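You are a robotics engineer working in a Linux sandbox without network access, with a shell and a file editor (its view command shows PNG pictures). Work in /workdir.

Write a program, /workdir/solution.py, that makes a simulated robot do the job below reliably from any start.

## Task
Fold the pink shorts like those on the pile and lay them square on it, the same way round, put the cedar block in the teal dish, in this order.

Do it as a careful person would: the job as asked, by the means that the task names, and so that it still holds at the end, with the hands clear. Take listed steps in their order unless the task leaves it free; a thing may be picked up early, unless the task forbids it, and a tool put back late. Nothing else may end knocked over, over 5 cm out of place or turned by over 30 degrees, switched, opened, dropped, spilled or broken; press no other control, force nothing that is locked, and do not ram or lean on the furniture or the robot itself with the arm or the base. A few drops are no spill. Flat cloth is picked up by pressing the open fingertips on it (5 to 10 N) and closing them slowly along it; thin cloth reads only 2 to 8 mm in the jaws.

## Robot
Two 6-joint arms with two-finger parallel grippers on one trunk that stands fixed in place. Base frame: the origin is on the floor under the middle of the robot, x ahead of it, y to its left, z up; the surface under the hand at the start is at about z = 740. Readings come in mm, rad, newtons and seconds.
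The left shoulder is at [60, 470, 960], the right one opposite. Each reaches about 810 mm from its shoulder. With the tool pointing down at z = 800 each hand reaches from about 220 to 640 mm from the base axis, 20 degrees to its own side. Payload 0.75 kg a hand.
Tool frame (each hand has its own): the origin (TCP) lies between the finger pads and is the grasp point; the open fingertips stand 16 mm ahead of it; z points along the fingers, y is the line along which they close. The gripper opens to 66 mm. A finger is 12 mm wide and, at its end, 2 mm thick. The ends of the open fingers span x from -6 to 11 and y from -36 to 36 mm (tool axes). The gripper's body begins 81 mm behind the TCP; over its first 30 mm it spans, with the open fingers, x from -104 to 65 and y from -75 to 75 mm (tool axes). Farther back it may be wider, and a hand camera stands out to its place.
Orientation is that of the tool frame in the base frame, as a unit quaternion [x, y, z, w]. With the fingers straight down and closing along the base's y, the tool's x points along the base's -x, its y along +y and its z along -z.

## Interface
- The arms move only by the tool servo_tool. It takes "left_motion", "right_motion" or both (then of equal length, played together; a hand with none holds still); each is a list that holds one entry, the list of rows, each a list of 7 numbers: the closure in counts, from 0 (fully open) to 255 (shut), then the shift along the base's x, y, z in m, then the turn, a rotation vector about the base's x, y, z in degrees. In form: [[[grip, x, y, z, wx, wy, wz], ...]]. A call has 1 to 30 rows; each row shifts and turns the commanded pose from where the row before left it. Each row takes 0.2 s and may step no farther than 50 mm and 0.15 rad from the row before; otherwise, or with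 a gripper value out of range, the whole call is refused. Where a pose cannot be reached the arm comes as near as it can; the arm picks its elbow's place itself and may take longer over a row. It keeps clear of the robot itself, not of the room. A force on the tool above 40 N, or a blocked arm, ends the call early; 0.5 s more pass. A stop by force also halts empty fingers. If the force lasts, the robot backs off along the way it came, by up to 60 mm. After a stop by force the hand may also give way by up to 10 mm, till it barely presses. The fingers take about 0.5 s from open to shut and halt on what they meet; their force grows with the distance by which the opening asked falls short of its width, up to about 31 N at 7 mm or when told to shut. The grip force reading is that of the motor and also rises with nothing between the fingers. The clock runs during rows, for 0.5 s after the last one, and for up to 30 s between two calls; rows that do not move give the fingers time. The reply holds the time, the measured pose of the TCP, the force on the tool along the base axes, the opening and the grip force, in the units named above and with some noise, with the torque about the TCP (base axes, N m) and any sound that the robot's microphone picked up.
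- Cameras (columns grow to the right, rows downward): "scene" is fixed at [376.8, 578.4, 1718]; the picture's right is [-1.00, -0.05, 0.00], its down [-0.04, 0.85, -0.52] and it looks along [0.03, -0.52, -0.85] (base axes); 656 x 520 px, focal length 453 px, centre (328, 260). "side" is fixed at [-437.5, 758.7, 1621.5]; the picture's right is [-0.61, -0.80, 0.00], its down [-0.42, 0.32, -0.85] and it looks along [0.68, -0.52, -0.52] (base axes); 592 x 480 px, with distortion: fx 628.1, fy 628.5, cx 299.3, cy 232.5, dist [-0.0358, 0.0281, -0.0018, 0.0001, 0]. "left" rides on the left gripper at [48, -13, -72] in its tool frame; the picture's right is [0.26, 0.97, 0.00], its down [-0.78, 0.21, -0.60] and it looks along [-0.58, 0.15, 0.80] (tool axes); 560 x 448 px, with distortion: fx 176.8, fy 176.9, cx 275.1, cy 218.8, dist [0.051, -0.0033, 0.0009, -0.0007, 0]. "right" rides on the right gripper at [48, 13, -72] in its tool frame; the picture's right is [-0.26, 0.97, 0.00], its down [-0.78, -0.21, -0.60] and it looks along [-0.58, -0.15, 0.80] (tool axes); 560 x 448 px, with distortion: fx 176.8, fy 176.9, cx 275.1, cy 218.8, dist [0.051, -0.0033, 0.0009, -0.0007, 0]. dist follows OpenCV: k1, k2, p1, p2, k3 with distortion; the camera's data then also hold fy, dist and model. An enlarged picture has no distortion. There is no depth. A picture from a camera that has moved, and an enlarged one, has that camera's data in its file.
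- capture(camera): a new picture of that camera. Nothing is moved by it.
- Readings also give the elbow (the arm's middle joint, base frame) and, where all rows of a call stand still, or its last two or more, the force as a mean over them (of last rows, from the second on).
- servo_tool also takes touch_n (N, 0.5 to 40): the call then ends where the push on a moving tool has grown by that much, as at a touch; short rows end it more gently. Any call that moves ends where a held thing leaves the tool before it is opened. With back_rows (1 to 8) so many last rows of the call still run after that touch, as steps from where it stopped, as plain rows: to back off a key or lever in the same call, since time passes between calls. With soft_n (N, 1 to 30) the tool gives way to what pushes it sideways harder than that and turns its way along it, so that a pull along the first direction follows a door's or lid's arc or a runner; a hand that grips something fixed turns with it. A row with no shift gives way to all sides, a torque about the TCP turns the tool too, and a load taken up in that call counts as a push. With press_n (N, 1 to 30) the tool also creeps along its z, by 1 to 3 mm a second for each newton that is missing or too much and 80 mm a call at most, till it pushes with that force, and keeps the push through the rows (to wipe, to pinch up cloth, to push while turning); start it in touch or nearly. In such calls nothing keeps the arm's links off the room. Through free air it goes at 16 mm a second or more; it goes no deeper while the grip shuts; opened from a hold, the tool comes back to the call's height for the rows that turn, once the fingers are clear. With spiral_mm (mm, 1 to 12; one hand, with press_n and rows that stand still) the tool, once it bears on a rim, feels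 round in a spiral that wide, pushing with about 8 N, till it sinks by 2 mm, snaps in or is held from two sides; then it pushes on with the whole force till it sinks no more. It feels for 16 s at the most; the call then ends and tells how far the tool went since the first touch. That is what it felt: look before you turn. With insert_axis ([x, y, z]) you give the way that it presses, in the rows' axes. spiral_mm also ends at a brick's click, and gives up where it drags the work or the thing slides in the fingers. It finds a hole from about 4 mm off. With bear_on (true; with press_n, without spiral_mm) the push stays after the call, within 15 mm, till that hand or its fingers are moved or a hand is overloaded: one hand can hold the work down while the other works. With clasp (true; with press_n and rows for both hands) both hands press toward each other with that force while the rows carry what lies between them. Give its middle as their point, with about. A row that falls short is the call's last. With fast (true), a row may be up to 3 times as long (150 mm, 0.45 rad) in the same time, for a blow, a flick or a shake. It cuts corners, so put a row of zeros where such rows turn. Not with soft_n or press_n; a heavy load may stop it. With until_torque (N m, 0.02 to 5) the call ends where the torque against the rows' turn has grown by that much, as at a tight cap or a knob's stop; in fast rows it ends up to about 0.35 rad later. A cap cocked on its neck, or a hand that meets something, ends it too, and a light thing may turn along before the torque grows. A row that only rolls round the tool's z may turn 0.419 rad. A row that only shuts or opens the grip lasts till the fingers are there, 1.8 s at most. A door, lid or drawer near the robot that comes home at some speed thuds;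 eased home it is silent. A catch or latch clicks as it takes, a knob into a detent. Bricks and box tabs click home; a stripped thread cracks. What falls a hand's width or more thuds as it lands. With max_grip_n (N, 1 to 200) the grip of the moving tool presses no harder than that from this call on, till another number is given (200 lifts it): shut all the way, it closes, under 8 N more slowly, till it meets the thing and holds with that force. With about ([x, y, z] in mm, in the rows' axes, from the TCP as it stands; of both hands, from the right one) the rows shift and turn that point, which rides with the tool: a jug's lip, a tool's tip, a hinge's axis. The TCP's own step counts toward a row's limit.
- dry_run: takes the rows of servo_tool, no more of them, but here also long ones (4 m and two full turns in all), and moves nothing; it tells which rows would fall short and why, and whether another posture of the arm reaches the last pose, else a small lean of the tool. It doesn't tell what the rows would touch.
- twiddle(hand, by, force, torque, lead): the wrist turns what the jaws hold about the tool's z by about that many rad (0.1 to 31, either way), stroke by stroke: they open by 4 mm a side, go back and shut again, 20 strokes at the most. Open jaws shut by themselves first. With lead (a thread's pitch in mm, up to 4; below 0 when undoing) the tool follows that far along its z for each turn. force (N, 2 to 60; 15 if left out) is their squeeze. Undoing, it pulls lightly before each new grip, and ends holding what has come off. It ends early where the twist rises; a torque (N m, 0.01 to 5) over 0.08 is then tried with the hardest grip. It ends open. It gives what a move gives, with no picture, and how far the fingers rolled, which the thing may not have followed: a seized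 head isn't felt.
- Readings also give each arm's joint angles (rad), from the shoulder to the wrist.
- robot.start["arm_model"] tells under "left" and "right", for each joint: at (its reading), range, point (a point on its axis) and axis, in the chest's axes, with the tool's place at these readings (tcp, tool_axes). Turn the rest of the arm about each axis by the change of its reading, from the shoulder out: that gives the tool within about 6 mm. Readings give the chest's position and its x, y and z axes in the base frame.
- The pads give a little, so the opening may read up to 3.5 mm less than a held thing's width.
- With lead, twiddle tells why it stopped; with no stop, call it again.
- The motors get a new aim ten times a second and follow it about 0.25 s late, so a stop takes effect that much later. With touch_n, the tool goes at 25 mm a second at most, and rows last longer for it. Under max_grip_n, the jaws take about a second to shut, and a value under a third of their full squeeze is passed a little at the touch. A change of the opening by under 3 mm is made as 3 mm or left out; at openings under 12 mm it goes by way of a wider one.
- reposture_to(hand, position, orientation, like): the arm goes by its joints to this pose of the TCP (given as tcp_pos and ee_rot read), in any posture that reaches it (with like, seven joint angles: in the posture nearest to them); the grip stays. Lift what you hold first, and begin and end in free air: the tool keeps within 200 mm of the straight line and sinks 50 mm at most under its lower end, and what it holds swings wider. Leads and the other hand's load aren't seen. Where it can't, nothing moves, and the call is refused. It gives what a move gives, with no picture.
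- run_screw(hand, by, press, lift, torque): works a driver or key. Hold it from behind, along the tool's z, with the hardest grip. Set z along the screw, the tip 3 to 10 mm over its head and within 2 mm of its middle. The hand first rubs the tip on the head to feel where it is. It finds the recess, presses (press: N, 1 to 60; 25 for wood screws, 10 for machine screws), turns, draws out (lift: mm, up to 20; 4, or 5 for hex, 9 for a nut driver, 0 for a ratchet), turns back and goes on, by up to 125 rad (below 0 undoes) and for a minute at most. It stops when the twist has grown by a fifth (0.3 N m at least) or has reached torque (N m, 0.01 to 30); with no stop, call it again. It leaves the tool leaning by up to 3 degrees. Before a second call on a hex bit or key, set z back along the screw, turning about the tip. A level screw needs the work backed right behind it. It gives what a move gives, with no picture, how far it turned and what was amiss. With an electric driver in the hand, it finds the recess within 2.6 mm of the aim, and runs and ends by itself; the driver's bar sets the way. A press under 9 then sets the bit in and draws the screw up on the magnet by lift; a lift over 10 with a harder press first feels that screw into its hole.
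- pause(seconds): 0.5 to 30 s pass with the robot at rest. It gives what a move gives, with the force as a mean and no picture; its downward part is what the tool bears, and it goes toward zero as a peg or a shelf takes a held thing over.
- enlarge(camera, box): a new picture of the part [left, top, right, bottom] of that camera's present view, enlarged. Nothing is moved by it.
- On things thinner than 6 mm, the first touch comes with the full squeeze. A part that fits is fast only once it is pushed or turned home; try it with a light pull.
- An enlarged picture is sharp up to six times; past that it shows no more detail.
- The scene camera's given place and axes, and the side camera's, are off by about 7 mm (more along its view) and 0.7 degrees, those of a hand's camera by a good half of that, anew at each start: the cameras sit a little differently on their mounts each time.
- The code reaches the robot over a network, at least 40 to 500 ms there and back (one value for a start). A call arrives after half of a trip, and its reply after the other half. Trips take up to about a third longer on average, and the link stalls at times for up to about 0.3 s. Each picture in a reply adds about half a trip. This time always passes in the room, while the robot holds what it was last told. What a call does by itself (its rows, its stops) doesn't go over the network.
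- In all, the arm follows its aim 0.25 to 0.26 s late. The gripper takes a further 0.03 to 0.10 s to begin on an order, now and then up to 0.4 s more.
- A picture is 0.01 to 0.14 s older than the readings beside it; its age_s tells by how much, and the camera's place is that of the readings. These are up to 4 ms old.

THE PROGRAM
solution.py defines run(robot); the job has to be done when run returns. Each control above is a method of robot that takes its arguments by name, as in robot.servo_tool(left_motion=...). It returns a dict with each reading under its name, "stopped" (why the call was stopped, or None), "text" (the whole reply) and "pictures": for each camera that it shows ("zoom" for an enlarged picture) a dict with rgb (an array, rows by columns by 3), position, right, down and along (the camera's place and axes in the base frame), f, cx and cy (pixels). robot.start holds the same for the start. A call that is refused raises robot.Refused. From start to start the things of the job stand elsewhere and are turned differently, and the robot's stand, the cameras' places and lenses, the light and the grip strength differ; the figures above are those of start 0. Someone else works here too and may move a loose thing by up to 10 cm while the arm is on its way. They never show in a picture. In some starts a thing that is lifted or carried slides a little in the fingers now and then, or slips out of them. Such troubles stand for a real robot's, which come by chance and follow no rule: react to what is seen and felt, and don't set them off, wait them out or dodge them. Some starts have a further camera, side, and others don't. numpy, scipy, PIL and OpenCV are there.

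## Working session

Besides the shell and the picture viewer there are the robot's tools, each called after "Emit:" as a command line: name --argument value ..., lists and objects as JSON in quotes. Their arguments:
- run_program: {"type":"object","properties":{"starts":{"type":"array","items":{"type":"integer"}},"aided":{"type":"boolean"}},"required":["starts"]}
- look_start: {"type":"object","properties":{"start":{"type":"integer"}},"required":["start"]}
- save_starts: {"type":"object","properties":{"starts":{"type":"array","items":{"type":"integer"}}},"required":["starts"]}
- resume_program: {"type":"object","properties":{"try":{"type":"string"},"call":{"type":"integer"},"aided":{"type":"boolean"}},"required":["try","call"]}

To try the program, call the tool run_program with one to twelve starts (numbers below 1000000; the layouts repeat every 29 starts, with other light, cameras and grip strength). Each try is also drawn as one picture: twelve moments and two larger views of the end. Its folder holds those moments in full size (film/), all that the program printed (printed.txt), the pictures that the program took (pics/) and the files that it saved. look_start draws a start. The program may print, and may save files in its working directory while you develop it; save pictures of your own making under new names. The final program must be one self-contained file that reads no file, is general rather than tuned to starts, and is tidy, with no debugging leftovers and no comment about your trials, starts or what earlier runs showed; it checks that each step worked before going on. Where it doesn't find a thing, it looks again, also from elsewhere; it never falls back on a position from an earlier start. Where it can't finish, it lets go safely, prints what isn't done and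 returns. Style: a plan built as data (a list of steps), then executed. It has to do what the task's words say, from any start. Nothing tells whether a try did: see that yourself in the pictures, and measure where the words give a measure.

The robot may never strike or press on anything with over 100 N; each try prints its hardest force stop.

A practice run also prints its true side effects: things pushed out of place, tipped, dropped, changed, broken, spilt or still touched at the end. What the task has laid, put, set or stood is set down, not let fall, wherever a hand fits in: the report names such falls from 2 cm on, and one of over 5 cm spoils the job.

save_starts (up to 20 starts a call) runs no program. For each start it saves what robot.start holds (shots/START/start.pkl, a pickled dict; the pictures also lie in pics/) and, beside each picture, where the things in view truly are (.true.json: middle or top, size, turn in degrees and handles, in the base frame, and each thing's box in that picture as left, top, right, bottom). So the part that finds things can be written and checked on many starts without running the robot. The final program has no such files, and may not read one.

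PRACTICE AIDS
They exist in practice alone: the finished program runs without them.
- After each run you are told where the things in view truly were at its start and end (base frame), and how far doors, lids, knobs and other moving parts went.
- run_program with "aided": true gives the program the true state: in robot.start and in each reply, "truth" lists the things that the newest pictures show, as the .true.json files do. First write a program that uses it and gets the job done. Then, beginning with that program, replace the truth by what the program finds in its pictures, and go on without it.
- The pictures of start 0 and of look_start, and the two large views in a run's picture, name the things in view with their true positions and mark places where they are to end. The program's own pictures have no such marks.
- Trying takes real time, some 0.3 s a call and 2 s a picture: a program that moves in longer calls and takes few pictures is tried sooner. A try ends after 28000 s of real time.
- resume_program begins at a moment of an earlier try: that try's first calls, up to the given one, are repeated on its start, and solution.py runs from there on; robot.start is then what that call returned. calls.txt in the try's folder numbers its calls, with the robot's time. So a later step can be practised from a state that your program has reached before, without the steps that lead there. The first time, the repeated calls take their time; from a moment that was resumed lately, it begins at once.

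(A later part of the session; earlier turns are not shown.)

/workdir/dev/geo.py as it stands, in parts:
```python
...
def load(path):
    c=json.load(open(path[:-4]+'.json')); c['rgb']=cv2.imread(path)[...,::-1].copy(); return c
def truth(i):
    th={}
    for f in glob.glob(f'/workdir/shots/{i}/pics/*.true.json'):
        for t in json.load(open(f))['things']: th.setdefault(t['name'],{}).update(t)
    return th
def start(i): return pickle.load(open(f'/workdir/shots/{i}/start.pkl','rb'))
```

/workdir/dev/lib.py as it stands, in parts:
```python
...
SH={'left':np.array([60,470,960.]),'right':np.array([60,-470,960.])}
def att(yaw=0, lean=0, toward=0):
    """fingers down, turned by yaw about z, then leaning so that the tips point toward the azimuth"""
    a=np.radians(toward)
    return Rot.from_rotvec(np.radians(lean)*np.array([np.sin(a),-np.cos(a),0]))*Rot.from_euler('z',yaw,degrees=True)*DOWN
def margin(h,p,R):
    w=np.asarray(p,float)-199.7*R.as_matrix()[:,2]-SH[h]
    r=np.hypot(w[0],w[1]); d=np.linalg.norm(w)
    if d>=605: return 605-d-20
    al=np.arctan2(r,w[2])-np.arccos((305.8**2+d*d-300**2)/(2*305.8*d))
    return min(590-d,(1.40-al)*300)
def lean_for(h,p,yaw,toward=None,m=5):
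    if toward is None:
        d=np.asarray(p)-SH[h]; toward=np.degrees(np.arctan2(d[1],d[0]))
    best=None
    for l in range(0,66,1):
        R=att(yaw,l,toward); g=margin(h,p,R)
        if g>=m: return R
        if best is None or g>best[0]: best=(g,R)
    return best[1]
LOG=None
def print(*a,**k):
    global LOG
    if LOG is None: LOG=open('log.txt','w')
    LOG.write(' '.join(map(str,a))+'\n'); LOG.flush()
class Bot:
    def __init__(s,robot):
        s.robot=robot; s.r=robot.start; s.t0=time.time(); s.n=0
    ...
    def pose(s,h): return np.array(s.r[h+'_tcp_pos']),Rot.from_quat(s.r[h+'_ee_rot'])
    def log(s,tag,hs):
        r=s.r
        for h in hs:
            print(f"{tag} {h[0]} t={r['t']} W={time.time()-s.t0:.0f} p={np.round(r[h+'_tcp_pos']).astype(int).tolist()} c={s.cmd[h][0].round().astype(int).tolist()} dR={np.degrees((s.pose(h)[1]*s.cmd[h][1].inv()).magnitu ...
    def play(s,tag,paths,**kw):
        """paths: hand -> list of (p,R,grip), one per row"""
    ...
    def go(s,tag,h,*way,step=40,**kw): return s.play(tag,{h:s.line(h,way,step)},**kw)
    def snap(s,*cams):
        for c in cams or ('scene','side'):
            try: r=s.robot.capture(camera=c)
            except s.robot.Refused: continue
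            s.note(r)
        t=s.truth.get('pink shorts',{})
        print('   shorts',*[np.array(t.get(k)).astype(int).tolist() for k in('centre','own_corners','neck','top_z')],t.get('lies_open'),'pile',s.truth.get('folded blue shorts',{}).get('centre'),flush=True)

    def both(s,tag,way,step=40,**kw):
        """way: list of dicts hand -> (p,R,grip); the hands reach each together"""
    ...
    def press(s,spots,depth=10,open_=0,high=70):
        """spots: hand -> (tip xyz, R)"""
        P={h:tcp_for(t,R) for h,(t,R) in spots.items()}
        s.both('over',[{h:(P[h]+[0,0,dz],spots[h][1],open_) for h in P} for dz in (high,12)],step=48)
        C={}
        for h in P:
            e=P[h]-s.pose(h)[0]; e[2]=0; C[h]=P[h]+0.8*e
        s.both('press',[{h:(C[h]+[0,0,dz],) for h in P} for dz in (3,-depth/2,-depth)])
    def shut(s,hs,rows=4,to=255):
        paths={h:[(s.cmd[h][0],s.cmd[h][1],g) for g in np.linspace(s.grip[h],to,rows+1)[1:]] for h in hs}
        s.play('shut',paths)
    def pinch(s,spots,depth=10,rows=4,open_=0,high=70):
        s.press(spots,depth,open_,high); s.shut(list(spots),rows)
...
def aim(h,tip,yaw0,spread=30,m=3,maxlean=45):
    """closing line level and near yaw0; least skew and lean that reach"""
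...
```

View /workdir/dev/v.png

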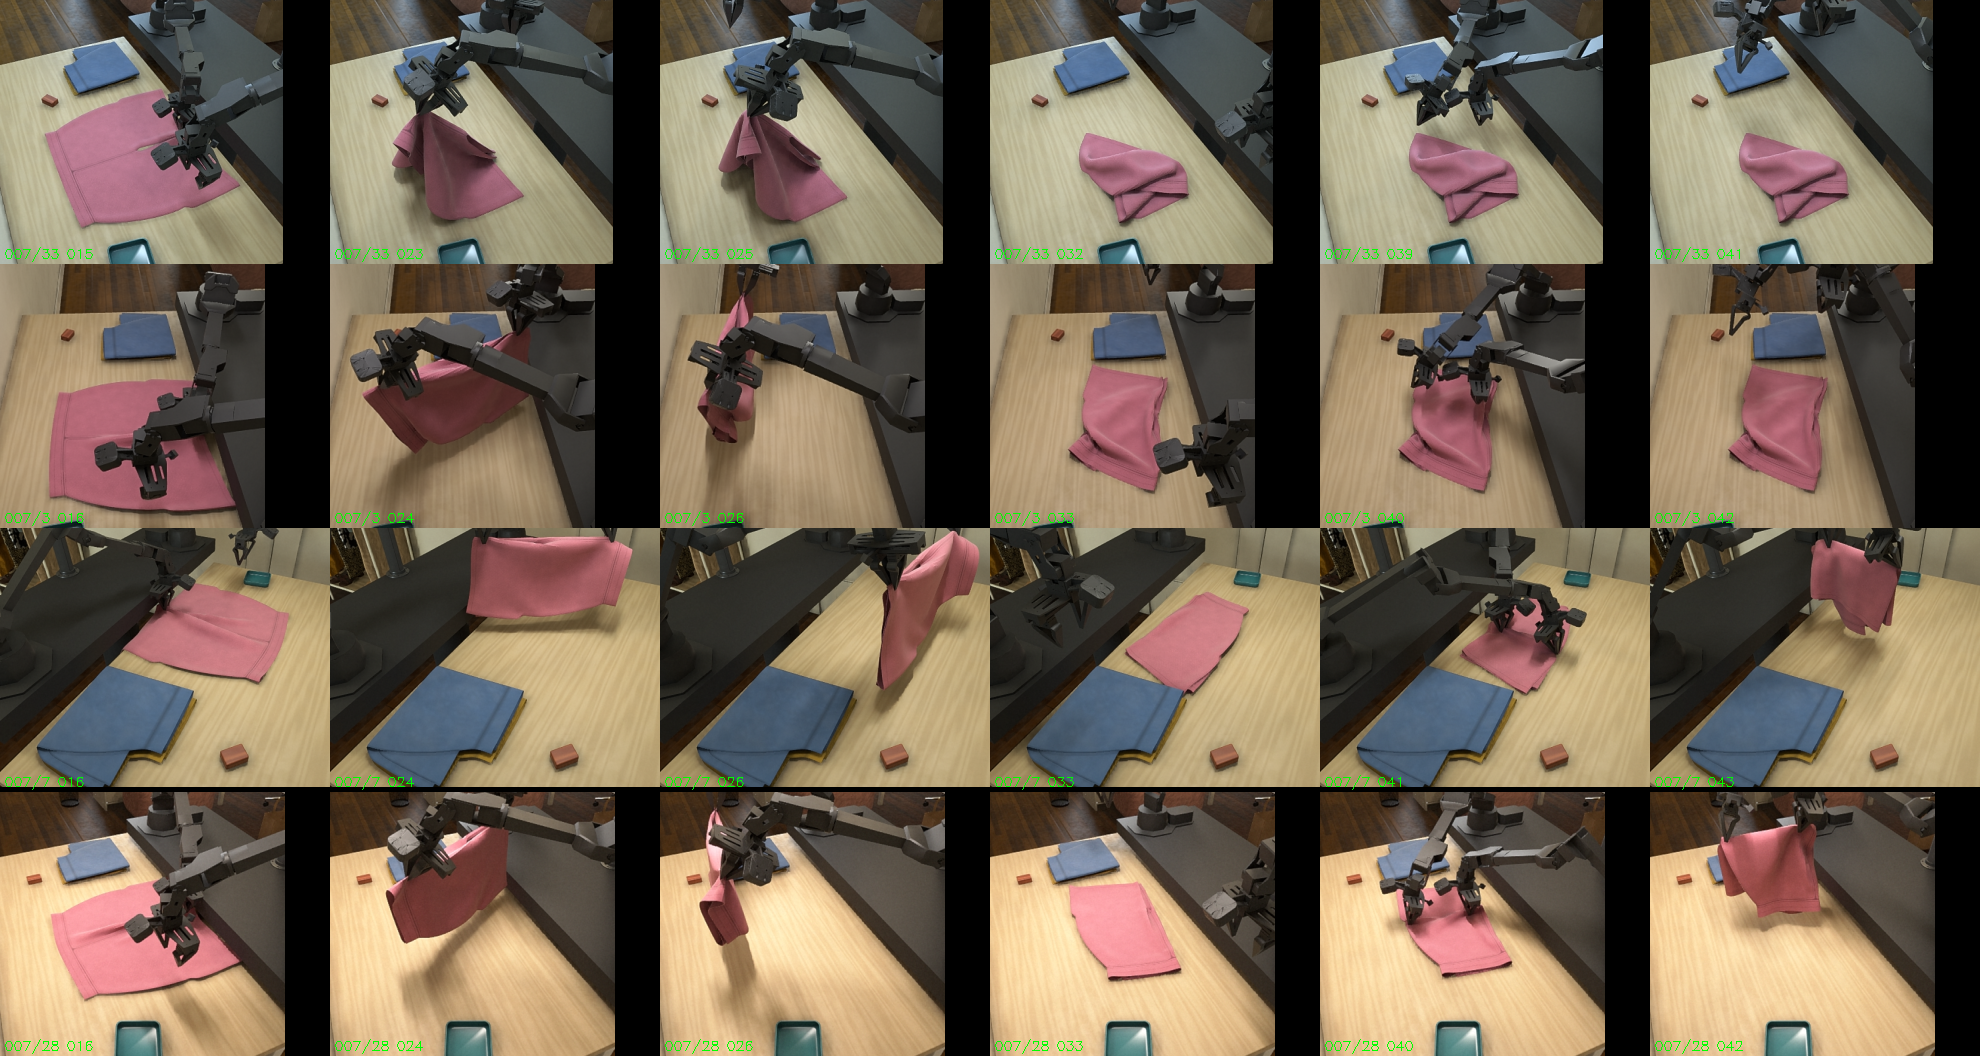

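```bash
cd /workdir; python dev/mv.py scene 5 390 007_start8:2,3,4,5 007_start7:8 007_start37:2,3,4,5 007_start7:9 007_start10:2,3,4,5 007_start28:8 007_start19:2,3,4,5 007_start28:9; cp dev/v.png dev/v1.png; python dev/mv.py right 4 480 007_start7:1,2,3 007_start8:1 007_start28:1,2,3 007_start8:2; grep -h shorts runs/007_start{7,28,8,37,10,19,3}/log.txt | awk 'NR%1==0' | grep -E " 0\.(4|5)[0-9]* pile" | uniq | cut -c1-170
```

```text
   shorts [399, -4, 746] [[486, -282, 748], [499, -260, 742], [493, 222, 744], [529, 199, 752]] [338, 249, 756] 771 0.5 pile [367.0, -443.0, 764.0]
   shorts [404, -13, 747] [[516, -257, 750], [525, -232, 742], [487, 205, 743], [525, 172, 753]] [337, 218, 762] 773 0.46 pile [367.0, -443.0, 764.0]
   shorts [399, -1, 746] [[503, -280, 757], [491, -258, 741], [488, 221, 743], [524, 207, 756]] [332, 254, 758] 767 0.52 pile [406.0, -473.0, 764.0]
   shorts [401, -4, 746] [[521, -260, 756], [508, -239, 741], [474, 214, 743], [510, 201, 758]] [319, 234, 760] 769 0.49 pile [406.0, -473.0, 764.0]
   shorts [485, -67, 748] [[284, 135, 755], [330, 143, 741], [498, -239, 741], [458, -303, 751]] [643, -274, 762] 776 0.49 pile [333.0, -503.0, 764.0]
   shorts [448, -49, 753] [[284, 142, 756], [329, 163, 741], [445, -205, 741], [423, -230, 779]] [587, -280, 743] 797 0.47 pile [333.0, -503.0, 764.0]
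   shorts [432, -120, 754] [[309, 137, 751], [469, -3, 741], [432, -313, 753], [422, -302, 764]] [614, -316, 758] 796 0.47 pile [410.0, -549.0, 764.0]
   shorts [459, -113, 749] [[228, -114, 743], [344, 136, 742], [497, -315, 741], [421, -363, 749]] [605, -312, 753] 795 0.57 pile [391.0, -545.0, 764.0]
   shorts [424, 15, 752] [[500, -236, 758], [483, -236, 741], [497, 184, 741], [518, 198, 754]] [348, 282, 747] 799 0.47 pile [359.0, -423.0, 764.0]
```

View /workdir/dev/v1.png

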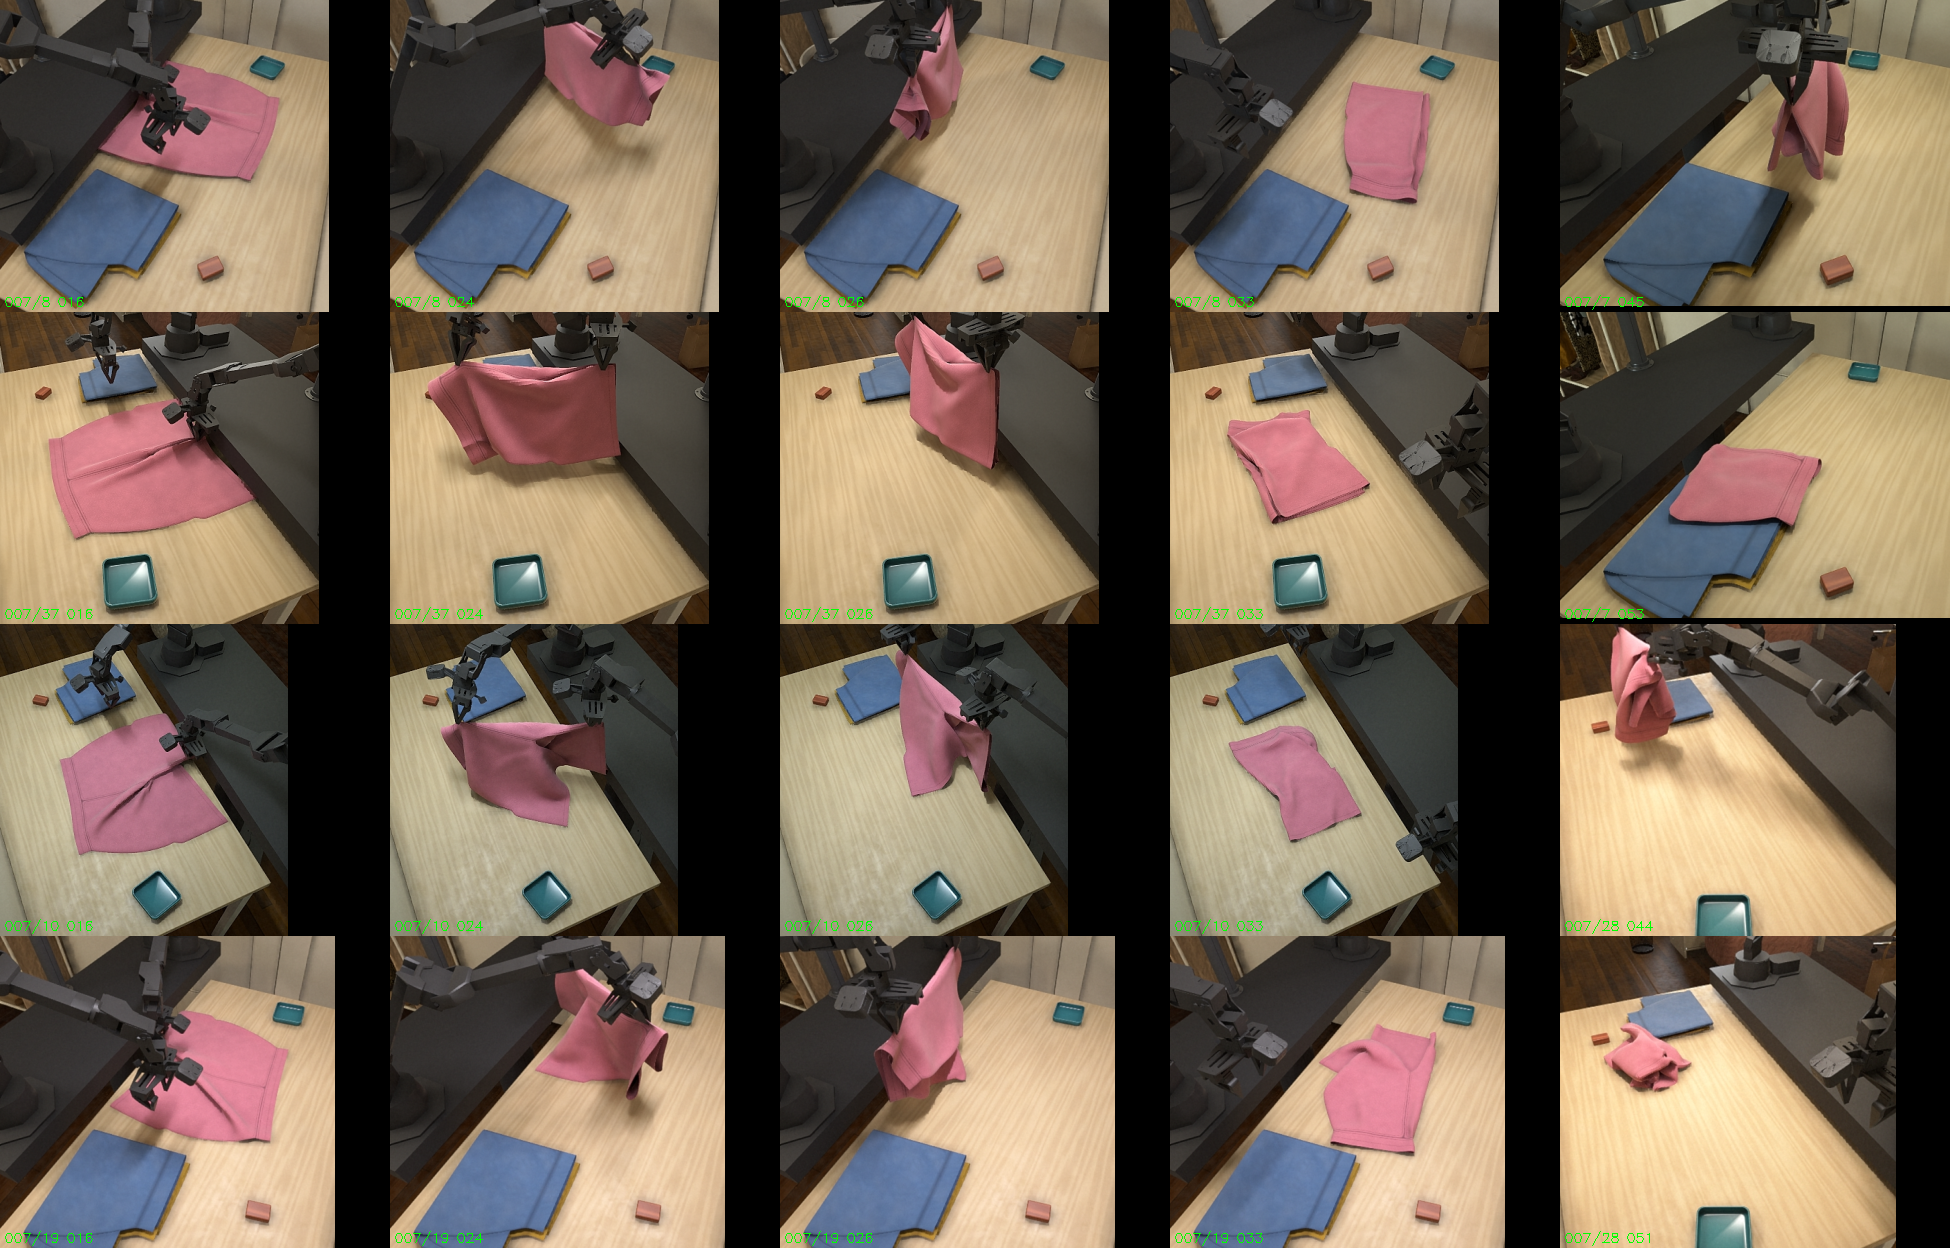

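View /workdir/dev/v.png

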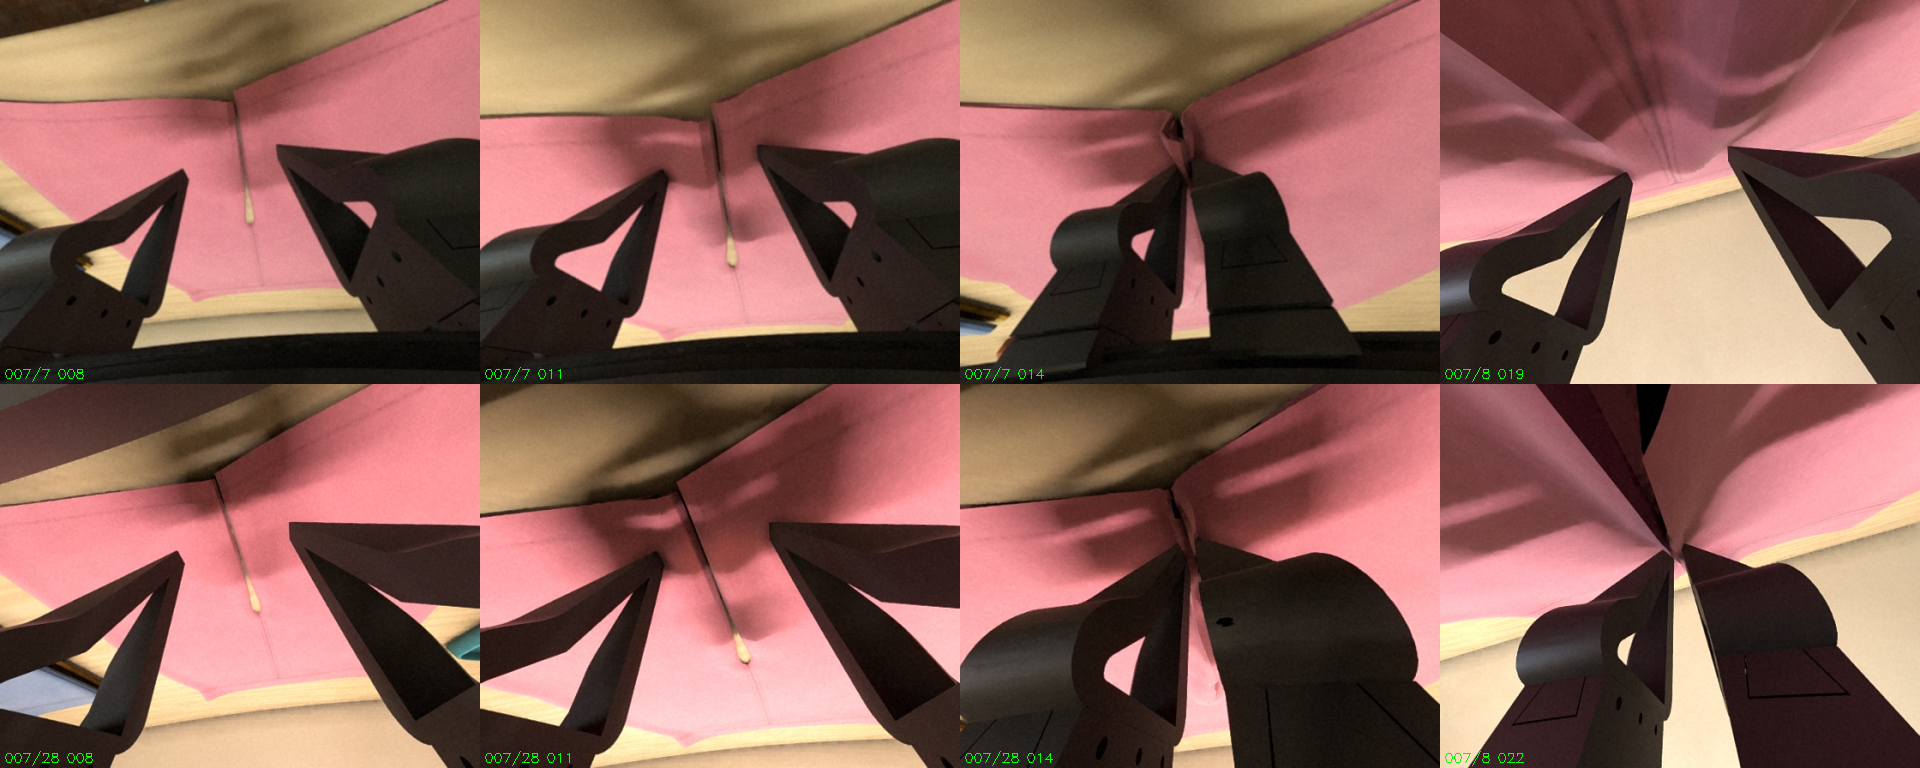

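```bash
cd /workdir; python dev/mv.py left 6 320 007_start10:1,2,3 007_start19:1,2,3 007_start8:1,2,3 007_start37:1,2,3; for s in 10 19 37; do grep -E "^(join|press|shut|pull|lift |   shorts)" runs/007_start$s/log.txt | head -17| sed -E 's/ t=[0-9.]+ W=[0-9]+//; s/dR=[0-9.]+ //' | cut -c1-130 | uniq; echo; done; python - <<'EOF'
import pickle,json
s=pickle.load(open('/workdir/shots/0/start.pkl','rb')); print(json.dumps(s['arm_model']['right']))
EOF
```

```text
press r p=[300, -224, 758] c=[296, -225, 749] F=[-2, -3, 15] w=65.4 g=0.1  
press l p=[298, 106, 760] c=[298, 104, 749] F=[-3, 6, 16] w=66.0 g=0.0  
join r p=[303, -182, 759] c=[296, -177, 749] F=[-4, -10, 16] w=65.4 g=0.0  
join l p=[304, 63, 760] c=[298, 56, 749] F=[-3, 12, 13] w=66.0 g=0.0  
   shorts [477, -58, 742] [[223, -326, 742], [226, 211, 742], [715, 139, 745], [711, -256, 749]] [718, -60, 743] 756 0.97 pile [41
press l p=[298, -61, 760] c=[299, -63, 748] F=[-7, 14, 15] w=66.0 g=0.1  
   shorts [477, -58, 742] [[223, -326, 742], [226, 211, 742], [715, 140, 745], [711, -256, 749]] [718, -60, 743] 756 0.97 pile [41
shut l p=[298, -65, 760] c=[299, -63, 748] F=[-4, 8, 9] w=5.1 g=4.1  
   shorts [475, -60, 743] [[220, -309, 756], [218, 191, 745], [710, 140, 745], [709, -256, 750]] [718, -60, 743] 763 0.93 pile [41
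pull l p=[226, -53, 777] c=[224, -60, 790] F=[7, -20, -6] w=4.8 g=3.0  
   shorts [431, -48, 744] [[177, -293, 702], [213, 210, 743], [695, 122, 745], [637, -245, 753]] [662, -63, 742] 774 0.89 pile [41
press r p=[600, -59, 760] c=[600, -58, 751] F=[-11, -10, 12] w=39.3 g=0.0  
   shorts [431, -48, 744] [[170, -293, 707], [213, 210, 743], [695, 122, 745], [637, -245, 753]] [663, -63, 742] 775 0.89 pile [41
shut r p=[600, -55, 758] c=[600, -58, 751] F=[-5, -5, 9] w=2.1 g=27.8  
   shorts [431, -48, 744] [[170, -293, 707], [213, 210, 743], [694, 121, 745], [638, -242, 753]] [659, -61, 751] 775 0.89 pile [41
lift r p=[595, -148, 1055] c=[595, -157, 1080] F=[4, 4, -6] w=2.1 g=27.7  
lift l p=[263, 35, 1067] c=[260, 37, 1080] F=[2, -3, -5] w=4.8 g=2.9  

press r p=[299, -225, 760] c=[297, -224, 749] F=[-2, -4, 19] w=65.8 g=0.1  
press l p=[297, 106, 758] c=[297, 103, 749] F=[-1, 1, 9] w=65.8 g=0.1  
join r p=[303, -174, 760] c=[297, -168, 749] F=[-4, -11, 15] w=65.8 g=0.1  
join l p=[302, 53, 758] c=[297, 47, 749] F=[-5, 11, 12] w=65.5 g=0.1  
   shorts [475, -60, 743] [[219, -316, 742], [222, 196, 742], [711, 139, 745], [710, -256, 749]] [718, -60, 743] 756 0.95 pile [39
press l p=[298, -59, 758] c=[298, -62, 748] F=[-2, 6, 11] w=65.8 g=0.0  
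   shorts [476, -60, 743] [[219, -316, 742], [222, 196, 742], [711, 139, 745], [710, -256, 749]] [718, -60, 743] 756 0.95 pile [39
shut l p=[299, -61, 758] c=[298, -62, 748] F=[6, -13, 12] w=8.8 g=29.6  
   shorts [475, -63, 743] [[218, -314, 745], [217, 172, 756], [706, 139, 746], [709, -256, 749]] [718, -60, 743] 764 0.92 pile [39
pull l p=[226, -52, 777] c=[224, -60, 790] F=[7, -20, -6] w=3.0 g=28.7  
   shorts [431, -67, 745] [[218, -315, 744], [169, 178, 709], [638, 129, 749], [690, -238, 751]] [658, -58, 742] 782 0.87 pile [39
press r p=[601, -56, 757] c=[602, -57, 751] F=[-13, -13, 11] w=65.8 g=0.0  
   shorts [432, -66, 745] [[218, -315, 744], [170, 178, 708], [638, 133, 747], [690, -239, 751]] [660, -58, 742] 782 0.87 pile [39
shut r p=[598, -52, 756] c=[602, -57, 751] F=[3, 5, 7] w=3.8 g=29.4  
   shorts [433, -70, 746] [[218, -315, 744], [168, 179, 719], [644, 109, 749], [690, -238, 751]] [654, -49, 750] 783 0.86 pile [39
lift r p=[592, -145, 1055] c=[595, -157, 1080] F=[4, 5, -5] w=3.4 g=29.6  
lift l p=[266, 36, 1066] c=[260, 37, 1080] F=[3, -5, -6] w=3.0 g=29.4  

press l p=[248, 156, 759] c=[249, 155, 749] F=[-2, 4, 16] w=66.0 g=0.1  
press r p=[248, -176, 758] c=[248, -174, 749] F=[-4, -5, 17] w=66.0 g=0.0  
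join l p=[253, 104, 759] c=[249, 99, 749] F=[-4, 11, 16] w=66.0 g=0.1  
join r p=[250, -125, 757] c=[248, -118, 749] F=[-4, -11, 15] w=66.0 g=0.0  
   shorts [428, -10, 742] [[173, -275, 742], [173, 252, 743], [663, 189, 745], [663, -206, 749]] [668, -10, 743] 756 0.96 pile [33
press l p=[248, -8, 758] c=[248, -12, 748] F=[-4, 11, 14] w=66.0 g=0.0  
   shorts [428, -10, 742] [[173, -275, 742], [173, 252, 743], [663, 189, 745], [663, -206, 749]] [668, -10, 743] 756 0.96 pile [33
shut l p=[250, -12, 757] c=[248, -12, 748] F=[-2, 8, 10] w=4.7 g=4.3  
   shorts [427, -15, 743] [[173, -271, 746], [165, 227, 749], [658, 190, 745], [663, -206, 749]] [668, -10, 743] 761 0.94 pile [33
pull l p=[222, -5, 779] c=[218, -10, 790] F=[6, -15, -8] w=4.6 g=4.2  
   shorts [408, -11, 745] [[155, -263, 751], [154, 235, 745], [642, 189, 746], [641, -202, 751]] [659, -10, 742] 780 0.92 pile [33
press r p=[560, -9, 760] c=[560, -6, 751] F=[-12, -14, 13] w=40.1 g=0.4  
   shorts [408, -10, 745] [[154, -262, 752], [154, 235, 745], [642, 189, 746], [640, -202, 751]] [659, -8, 742] 781 0.92 pile [333
shut r p=[562, -10, 758] c=[560, -6, 751] F=[-7, -7, 10] w=1.9 g=33.0  
   shorts [410, -5, 745] [[161, -261, 753], [154, 235, 745], [642, 189, 746], [643, -184, 751]] [659, 2, 742] 781 0.91 pile [333.0
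lift l p=[254, 75, 1069] c=[252, 78, 1080] F=[2, -3, -7] w=4.6 g=3.4  
lift r p=[553, -91, 1056] c=[556, -98, 1080] F=[-3, 0, -7] w=1.8 g=33.1  

{"at": [0.00227, -0.05725, 0.0, 1.80153, -0.00209, 1.41145, 0.00157], "range": [[-3.05433, 3.05433], [-1.81514, 1.22173], [0.0, 0.0], [0.03491, 3.10669], [-3.05433, 3.05433], [-1.8326, 2.19911], [-3.05433, 3.05433]], "point": [[60.0, -470.0, -48.1], [60.0, -470.0, 0.0], [60.0, -470.0, 0.0], [102.3, -469.9, 302.9], [299.3, -469.5, 268.4], [397.8, -469.2, 251.1], [396.3, -469.4, 146.4]], "axis": [[0.0, 0.0, 1.0], [-0.0023, 1.0, 0.0], [0.0, 0.0, 0.0], [-0.0023, 1.0, 0.0], [0.985, 0.0022, -0.1727], [-0.0026, 1.0, -0.002], [-0.0142, -0.0021, -0.9999]], "slides": [false, false, false, false, false, false, false], "tcp": [395.0, -469.6, 51.4], "tool_axes": [[-0.9999, -0.0003, 0.0134], [-0.0003, 1.0, -0.0021], [-0.0134, -0.0021, -0.9999]]}
```

View /workdir/dev/v.png

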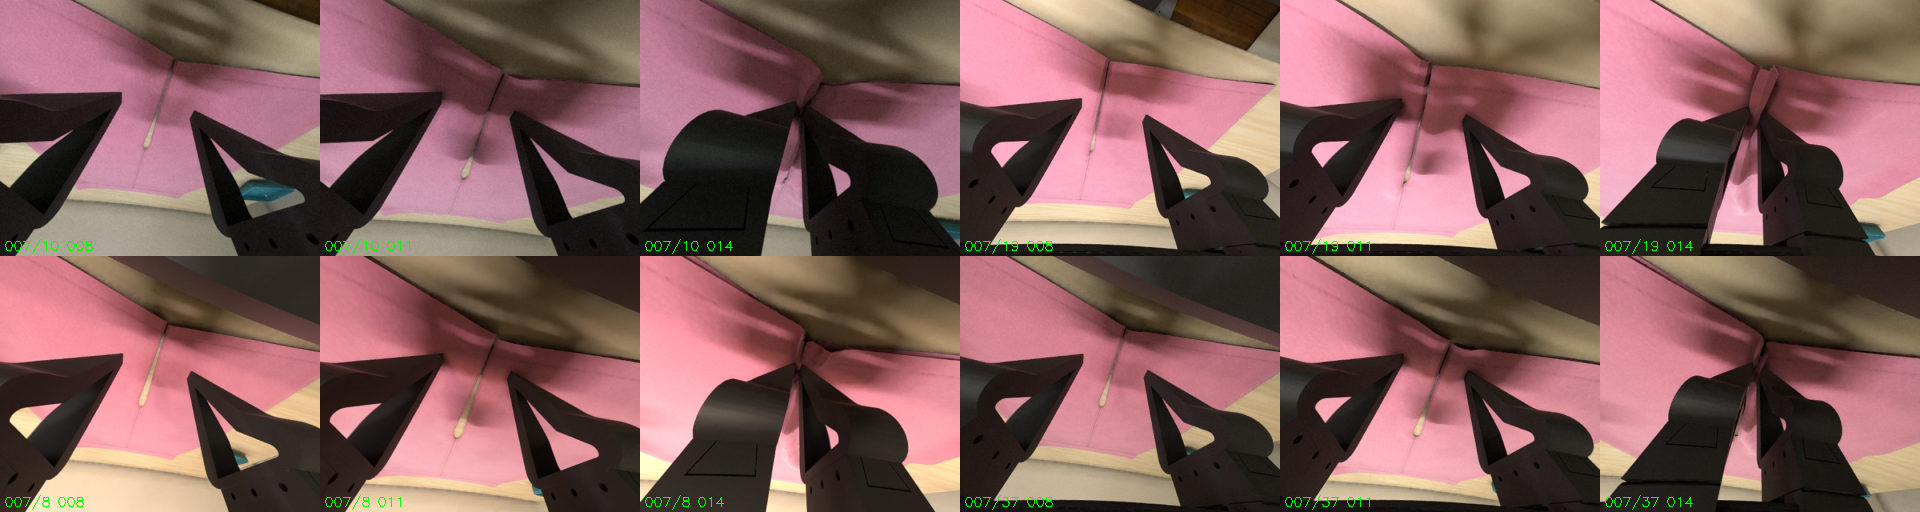

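```bash
cd /workdir; python dev/mv.py top 3 640 007_start7:5,9 007_start28:5 007_start8:5 007_start37:5 007_start3:5
```

```text
(no output)
```

View /workdir/dev/v.png

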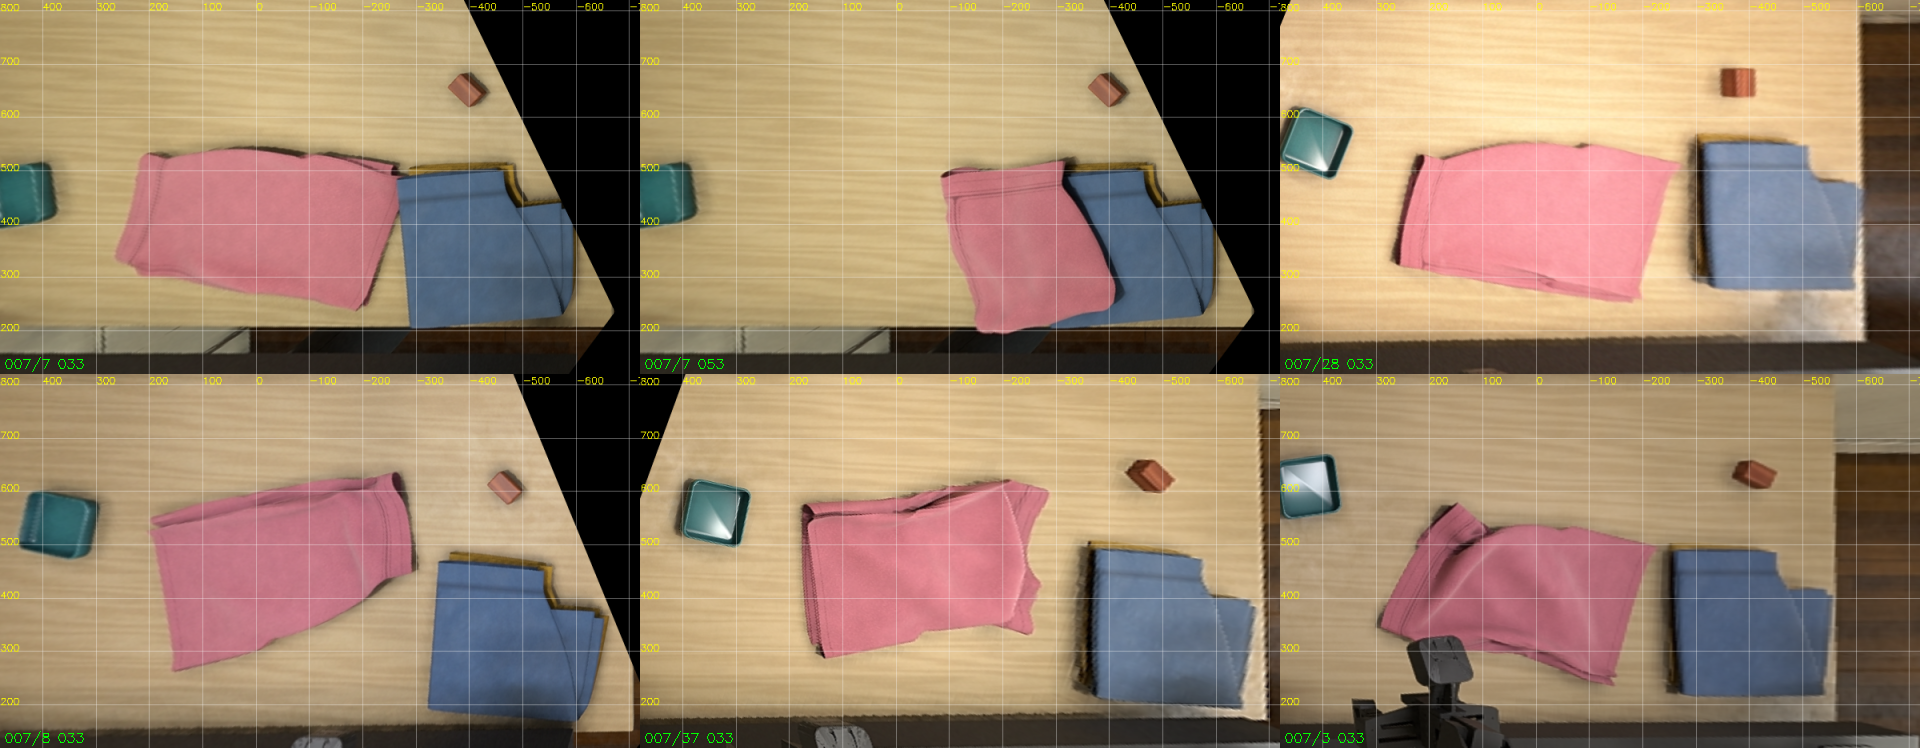

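```bash
cd /workdir; python - <<'EOF'
import re
s=open('dev/lib.py').read()
old=s[s.index('def margin'):s.index('def lean_for')]
new='''def margin(h,p,R):
    z=R.as_matrix()[:,2]; w=np.asarray(p,float)-199.7*z-SH[h]
    r=np.hypot(w[0],w[1]); d=np.linalg.norm(w)
    if d>=605: return 585-d
    al=np.arctan2(r,w[2])-np.arccos((305.8**2+d*d-300**2)/(2*305.8*d))
    el=305.8*np.array([np.sin(al)*w[0]/r,np.sin(al)*w[1]/r,np.cos(al)])
    bend=np.arccos(np.clip((w-el)@z/300,-1,1))
    return min(585-d,(1.40-al)*300,(2.05-bend)*200)
def reach(h,p,R0,m=3):
    """R0, leant outward from the shoulder by as little as it takes to reach p"""
    d=np.asarray(p)-SH[h]; a=np.arctan2(d[1],d[0]); ax=np.array([np.sin(a),-np.cos(a),0]); best=None
    for l in range(0,70):
        R=Rot.from_rotvec(np.radians(l)*ax)*R0; g=margin(h,p,R)
        if g>=m: return R
        if best is None or g>best[0]: best=(g,R)
    return best[1]
def rz(d): return Rot.from_euler('z',d,degrees=True)
def uv(th):
    a=np.radians(th); return np.array([np.cos(a),np.sin(a),0]),np.array([-np.sin(a),np.cos(a),0])
def cnt(w): return 255*(1-w/66)
def ang(d): return float(np.degrees(np.arctan2(d[1],d[0])))
'''
s=s.replace(old,new)
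s=s.replace("""        s.play('shut',paths)
""","""        if s.play('shut',paths): s.play('shut',{h:[(*s.cmd[h],to)] for h in hs})
""")
s=s.replace("l[:220]","l[:150]")
open('dev/lib.py','w').write(s)
EOF
cat > solution.py <<'EOF'
import sys; sys.path.insert(0,'/workdir/dev')
from lib import *
L,Rr='left','right'
def P3(p,z): return np.array([p[0],p[1],z],float)
def run(robot):
    b=Bot(robot); T=b.truth['pink shorts']; xh=T['own_corners'][0][0]; yc=T['neck'][1]; S=b.start
    far=L if yc>0 else Rr; near=Rr if far==L else L; sg=1 if far==L else -1
    var=S in (33,7,8,10)
    un=55; xN=222; yN={90:72,40:40,-10:-35,-60:-60}[int(yc)]; d=np.array([xN-xh-un-5,yN-yc,0])
    b.press({L:([xh+un,yc+165,742],att(0)),Rr:([xh+un,yc-165,742],att(0))},depth=9)
    b.both('join',[{h:(b.cmd[h][0]+d,) for h in SH},{L:(b.cmd[L][0]+d+[0,-50,0],),Rr:(b.cmd[Rr][0]+d+[0,50,0],)}],step=12)
    b.both('up',[{h:(b.cmd[h][0]+[0,0,40],) for h in SH}]); b.snap('scene')
    T=b.truth['pink shorts']; H=np.array(T['own_corners'][:2]); N=np.array([xN,H[:,1].mean(),742]); Sn=P3(T['neck'],742); th=ang(Sn-N); u,v=uv(th)
    F=Sn-42*u
    while aim(far,F,th,10)[1]<0: F-=4*u
    RF,_,dy,l=aim(far,F,th,10); RN=att(th); print('far',F,dy,l,'overhang',np.linalg.norm(Sn-F))
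    b.both('sep',[{far:(F+[-70,sg*130,130],RF),near:(N+[0,-sg*40,90],RN)}])
    b.press({far:(F,RF),near:(N,RN)},high=50); b.snap(near,far); b.shut([near,far],3)
    pF,pN=b.pose(far)[0]+16*RF.as_matrix()[:,2],b.pose(near)[0]; D=np.linalg.norm((pF-pN)[:2])+(2 if var else 7)
    def w(n,f,z,tilt=0):
        t=ang(np.subtract(f,n)); u,v=uv(t); f=P3(f,z); n=f-D*u; Q=Rot.from_rotvec(np.radians(-tilt)*u)*rz(t-th); o={}
        for h,p,R in ((far,f,RF),(near,n,RN)):
            R=reach(h,p-16*(Q*R).as_matrix()[:,2],Q*R); o[h]=(p-16*R.as_matrix()[:,2],R)
        return o
    N,F=N[:2],F[:2]
    if far==Rr: A=([250,-255],[630,-290]); B=([250,-30],[622,-90])
    else: A=([270,-190],[590,20]); B=([240,55],[595,215])
    A=np.array(A,float); B=np.array(B,float); M=lambda t:A+(B-A)*t
    b.both('lift',[w(N,F,800),w(N+[15,0],F+[15,0],900),w(N+[25,0],F+[25,0],1040),w(*A,1050)],step=35); b.snap('scene')
    b.both('lay',[w(*A,1015),w(*M(.25),985),w(*M(.9),800),w(*B,755,0 if far==Rr else 15)],step=30); b.snap('scene')
    th1=ang(B[1]-B[0]); u,v=uv(th1)
    b.shut([L,Rr],1,cnt(36))
    b.both('sweep',[{h:(b.cmd[h][0]+v*25+[0,0,8],reach(h,b.cmd[h][0]+v*25,b.cmd[h][1])) for h in SH},{h:(b.cmd[h][0]+v*15+[-25,0,110],reach(h,b.cmd[h][0]+v*15+[0,0,110],b.cmd[h][1])) for h in SH}])
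    b.both('off',[{L:([300,420,1000],att(0),0),Rr:([300,-420,1000],att(0),0)}]); b.snap('scene')
    # cross fold
    T=b.truth['pink shorts']; Sn=P3(T['neck'],742); H=np.array(T['own_corners'][:2]).mean(0)
    th1=ang(Sn-H)-33.4; print('th1',th1,ang(B[1]-B[0])); th1=ang(B[1]-B[0]); u,v=uv(th1)
    K=Sn-270*u-42*v; C=Sn-270*u-238*v
    RK=att(th1-90,35,th1-90); RC=aim(Rr,C,th1-90,10)[0]
    b.both('sep',[{L:(K+[0,130,130],RK),Rr:(C+[-20,-110,130],RC)}])
    b.press({L:(K,RK),Rr:(C,RC)},high=50); b.shut([L,Rr],3); b.snap('scene')
    tip=lambda h:b.pose(h)[0]+16*b.pose(h)[1].as_matrix()[:,2]
    D2=np.linalg.norm((tip(L)-tip(Rr))[:2])+(3 if var else 8)
    def w2(k,z,t,tilt=0):
        u,v=uv(t); k=P3(k,z); Q=Rot.from_rotvec(np.radians(-tilt)*v)*rz(t-th1); o={}
        for h,p,R in ((L,k,RK),(Rr,k-D2*v,RC)):
            R=reach(h,p-16*(Q*R).as_matrix()[:,2],Q*R); o[h]=(p-16*R.as_matrix()[:,2],R)
        return o
    P=b.truth['folded blue shorts']; pt=P['yaw']+90; pu,pv=uv(pt); corner=np.array(P['centre'])-139*pu+158*pv
    A=np.array([535,-75.]); B=np.array([262,-200.]); t2=ang(A-B)-(0 if var else 10); M=lambda t:A+(B-A)*t
    b.both('lift2',[w2(K,800,th1),w2(K,1040,th1),w2(A,1050,t2)],step=35); b.snap()
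    b.both('lay2',[w2(A,1020,t2),w2(M(.2),985,t2),w2(M(.5),915,t2)],step=30); b.snap('scene')
    b.both('lay2',[w2(M(.92),815,t2),w2(B,792,t2,10)],step=30)
    b.shut([L,Rr],1,cnt(40))
    b.both('up',[{L:(b.cmd[L][0]+[-10,90,70],),Rr:(b.cmd[Rr][0]+[-10,0,100],)}])
    b.both('off',[{L:([300,420,1000],att(0),0),Rr:([250,-660,1000],att(0),0)}]); b.snap('scene')
    # drag
    T=b.truth['pink shorts']; Sn=P3(T['neck'],742); W=np.array(T['own_corners'][2:]).mean(0); t3=ang(Sn-W)-90; u,v=uv(t3); print('t3',t3)
    ug=115; G=Sn-ug*u-195*v; Gt=corner+(278-ug)*pu-195*pv
    on=(G-corner)@pv<-10; G[2]=785 if on else 755
    R=att(t3 if var else t3+90)
    b.press({Rr:(G,R)},high=50,depth=8); b.shut([Rr],3); b.snap('scene')
    p=b.cmd[Rr][0]; Gt[2]=810
    b.go('drag',Rr,(P3(p,812),),(Gt,rz(pt-t3)*R),step=15); b.snap('scene')
    b.go('down',Rr,(Gt-[0,0,18],)); b.shut([Rr],3,0); b.go('up',Rr,(Gt+[0,0,60],),([250,-660,1000],att(0),0)); b.snap()
EOF
cat > dev/lg.sh <<'EOF'
#!/bin/bash
# lg.sh run starts... : trouble lines of the logs
r=$1; shift
for s in "$@"; do echo == $s; grep -E "$PAT|!!|stopped|out of reach|Traceback" /workdir/runs/${r}_start$s/log.txt | sed -E 's/ t=[0-9.]+ W=[0-9]+//; s/dR=[0-9.]+ //; s/, approached as far as the arm can//' | cut -c1-${CUT:-190} | head -${N:-14}; done
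EOF
chmod +x dev/lg.sh
```

```text
(no output)
```

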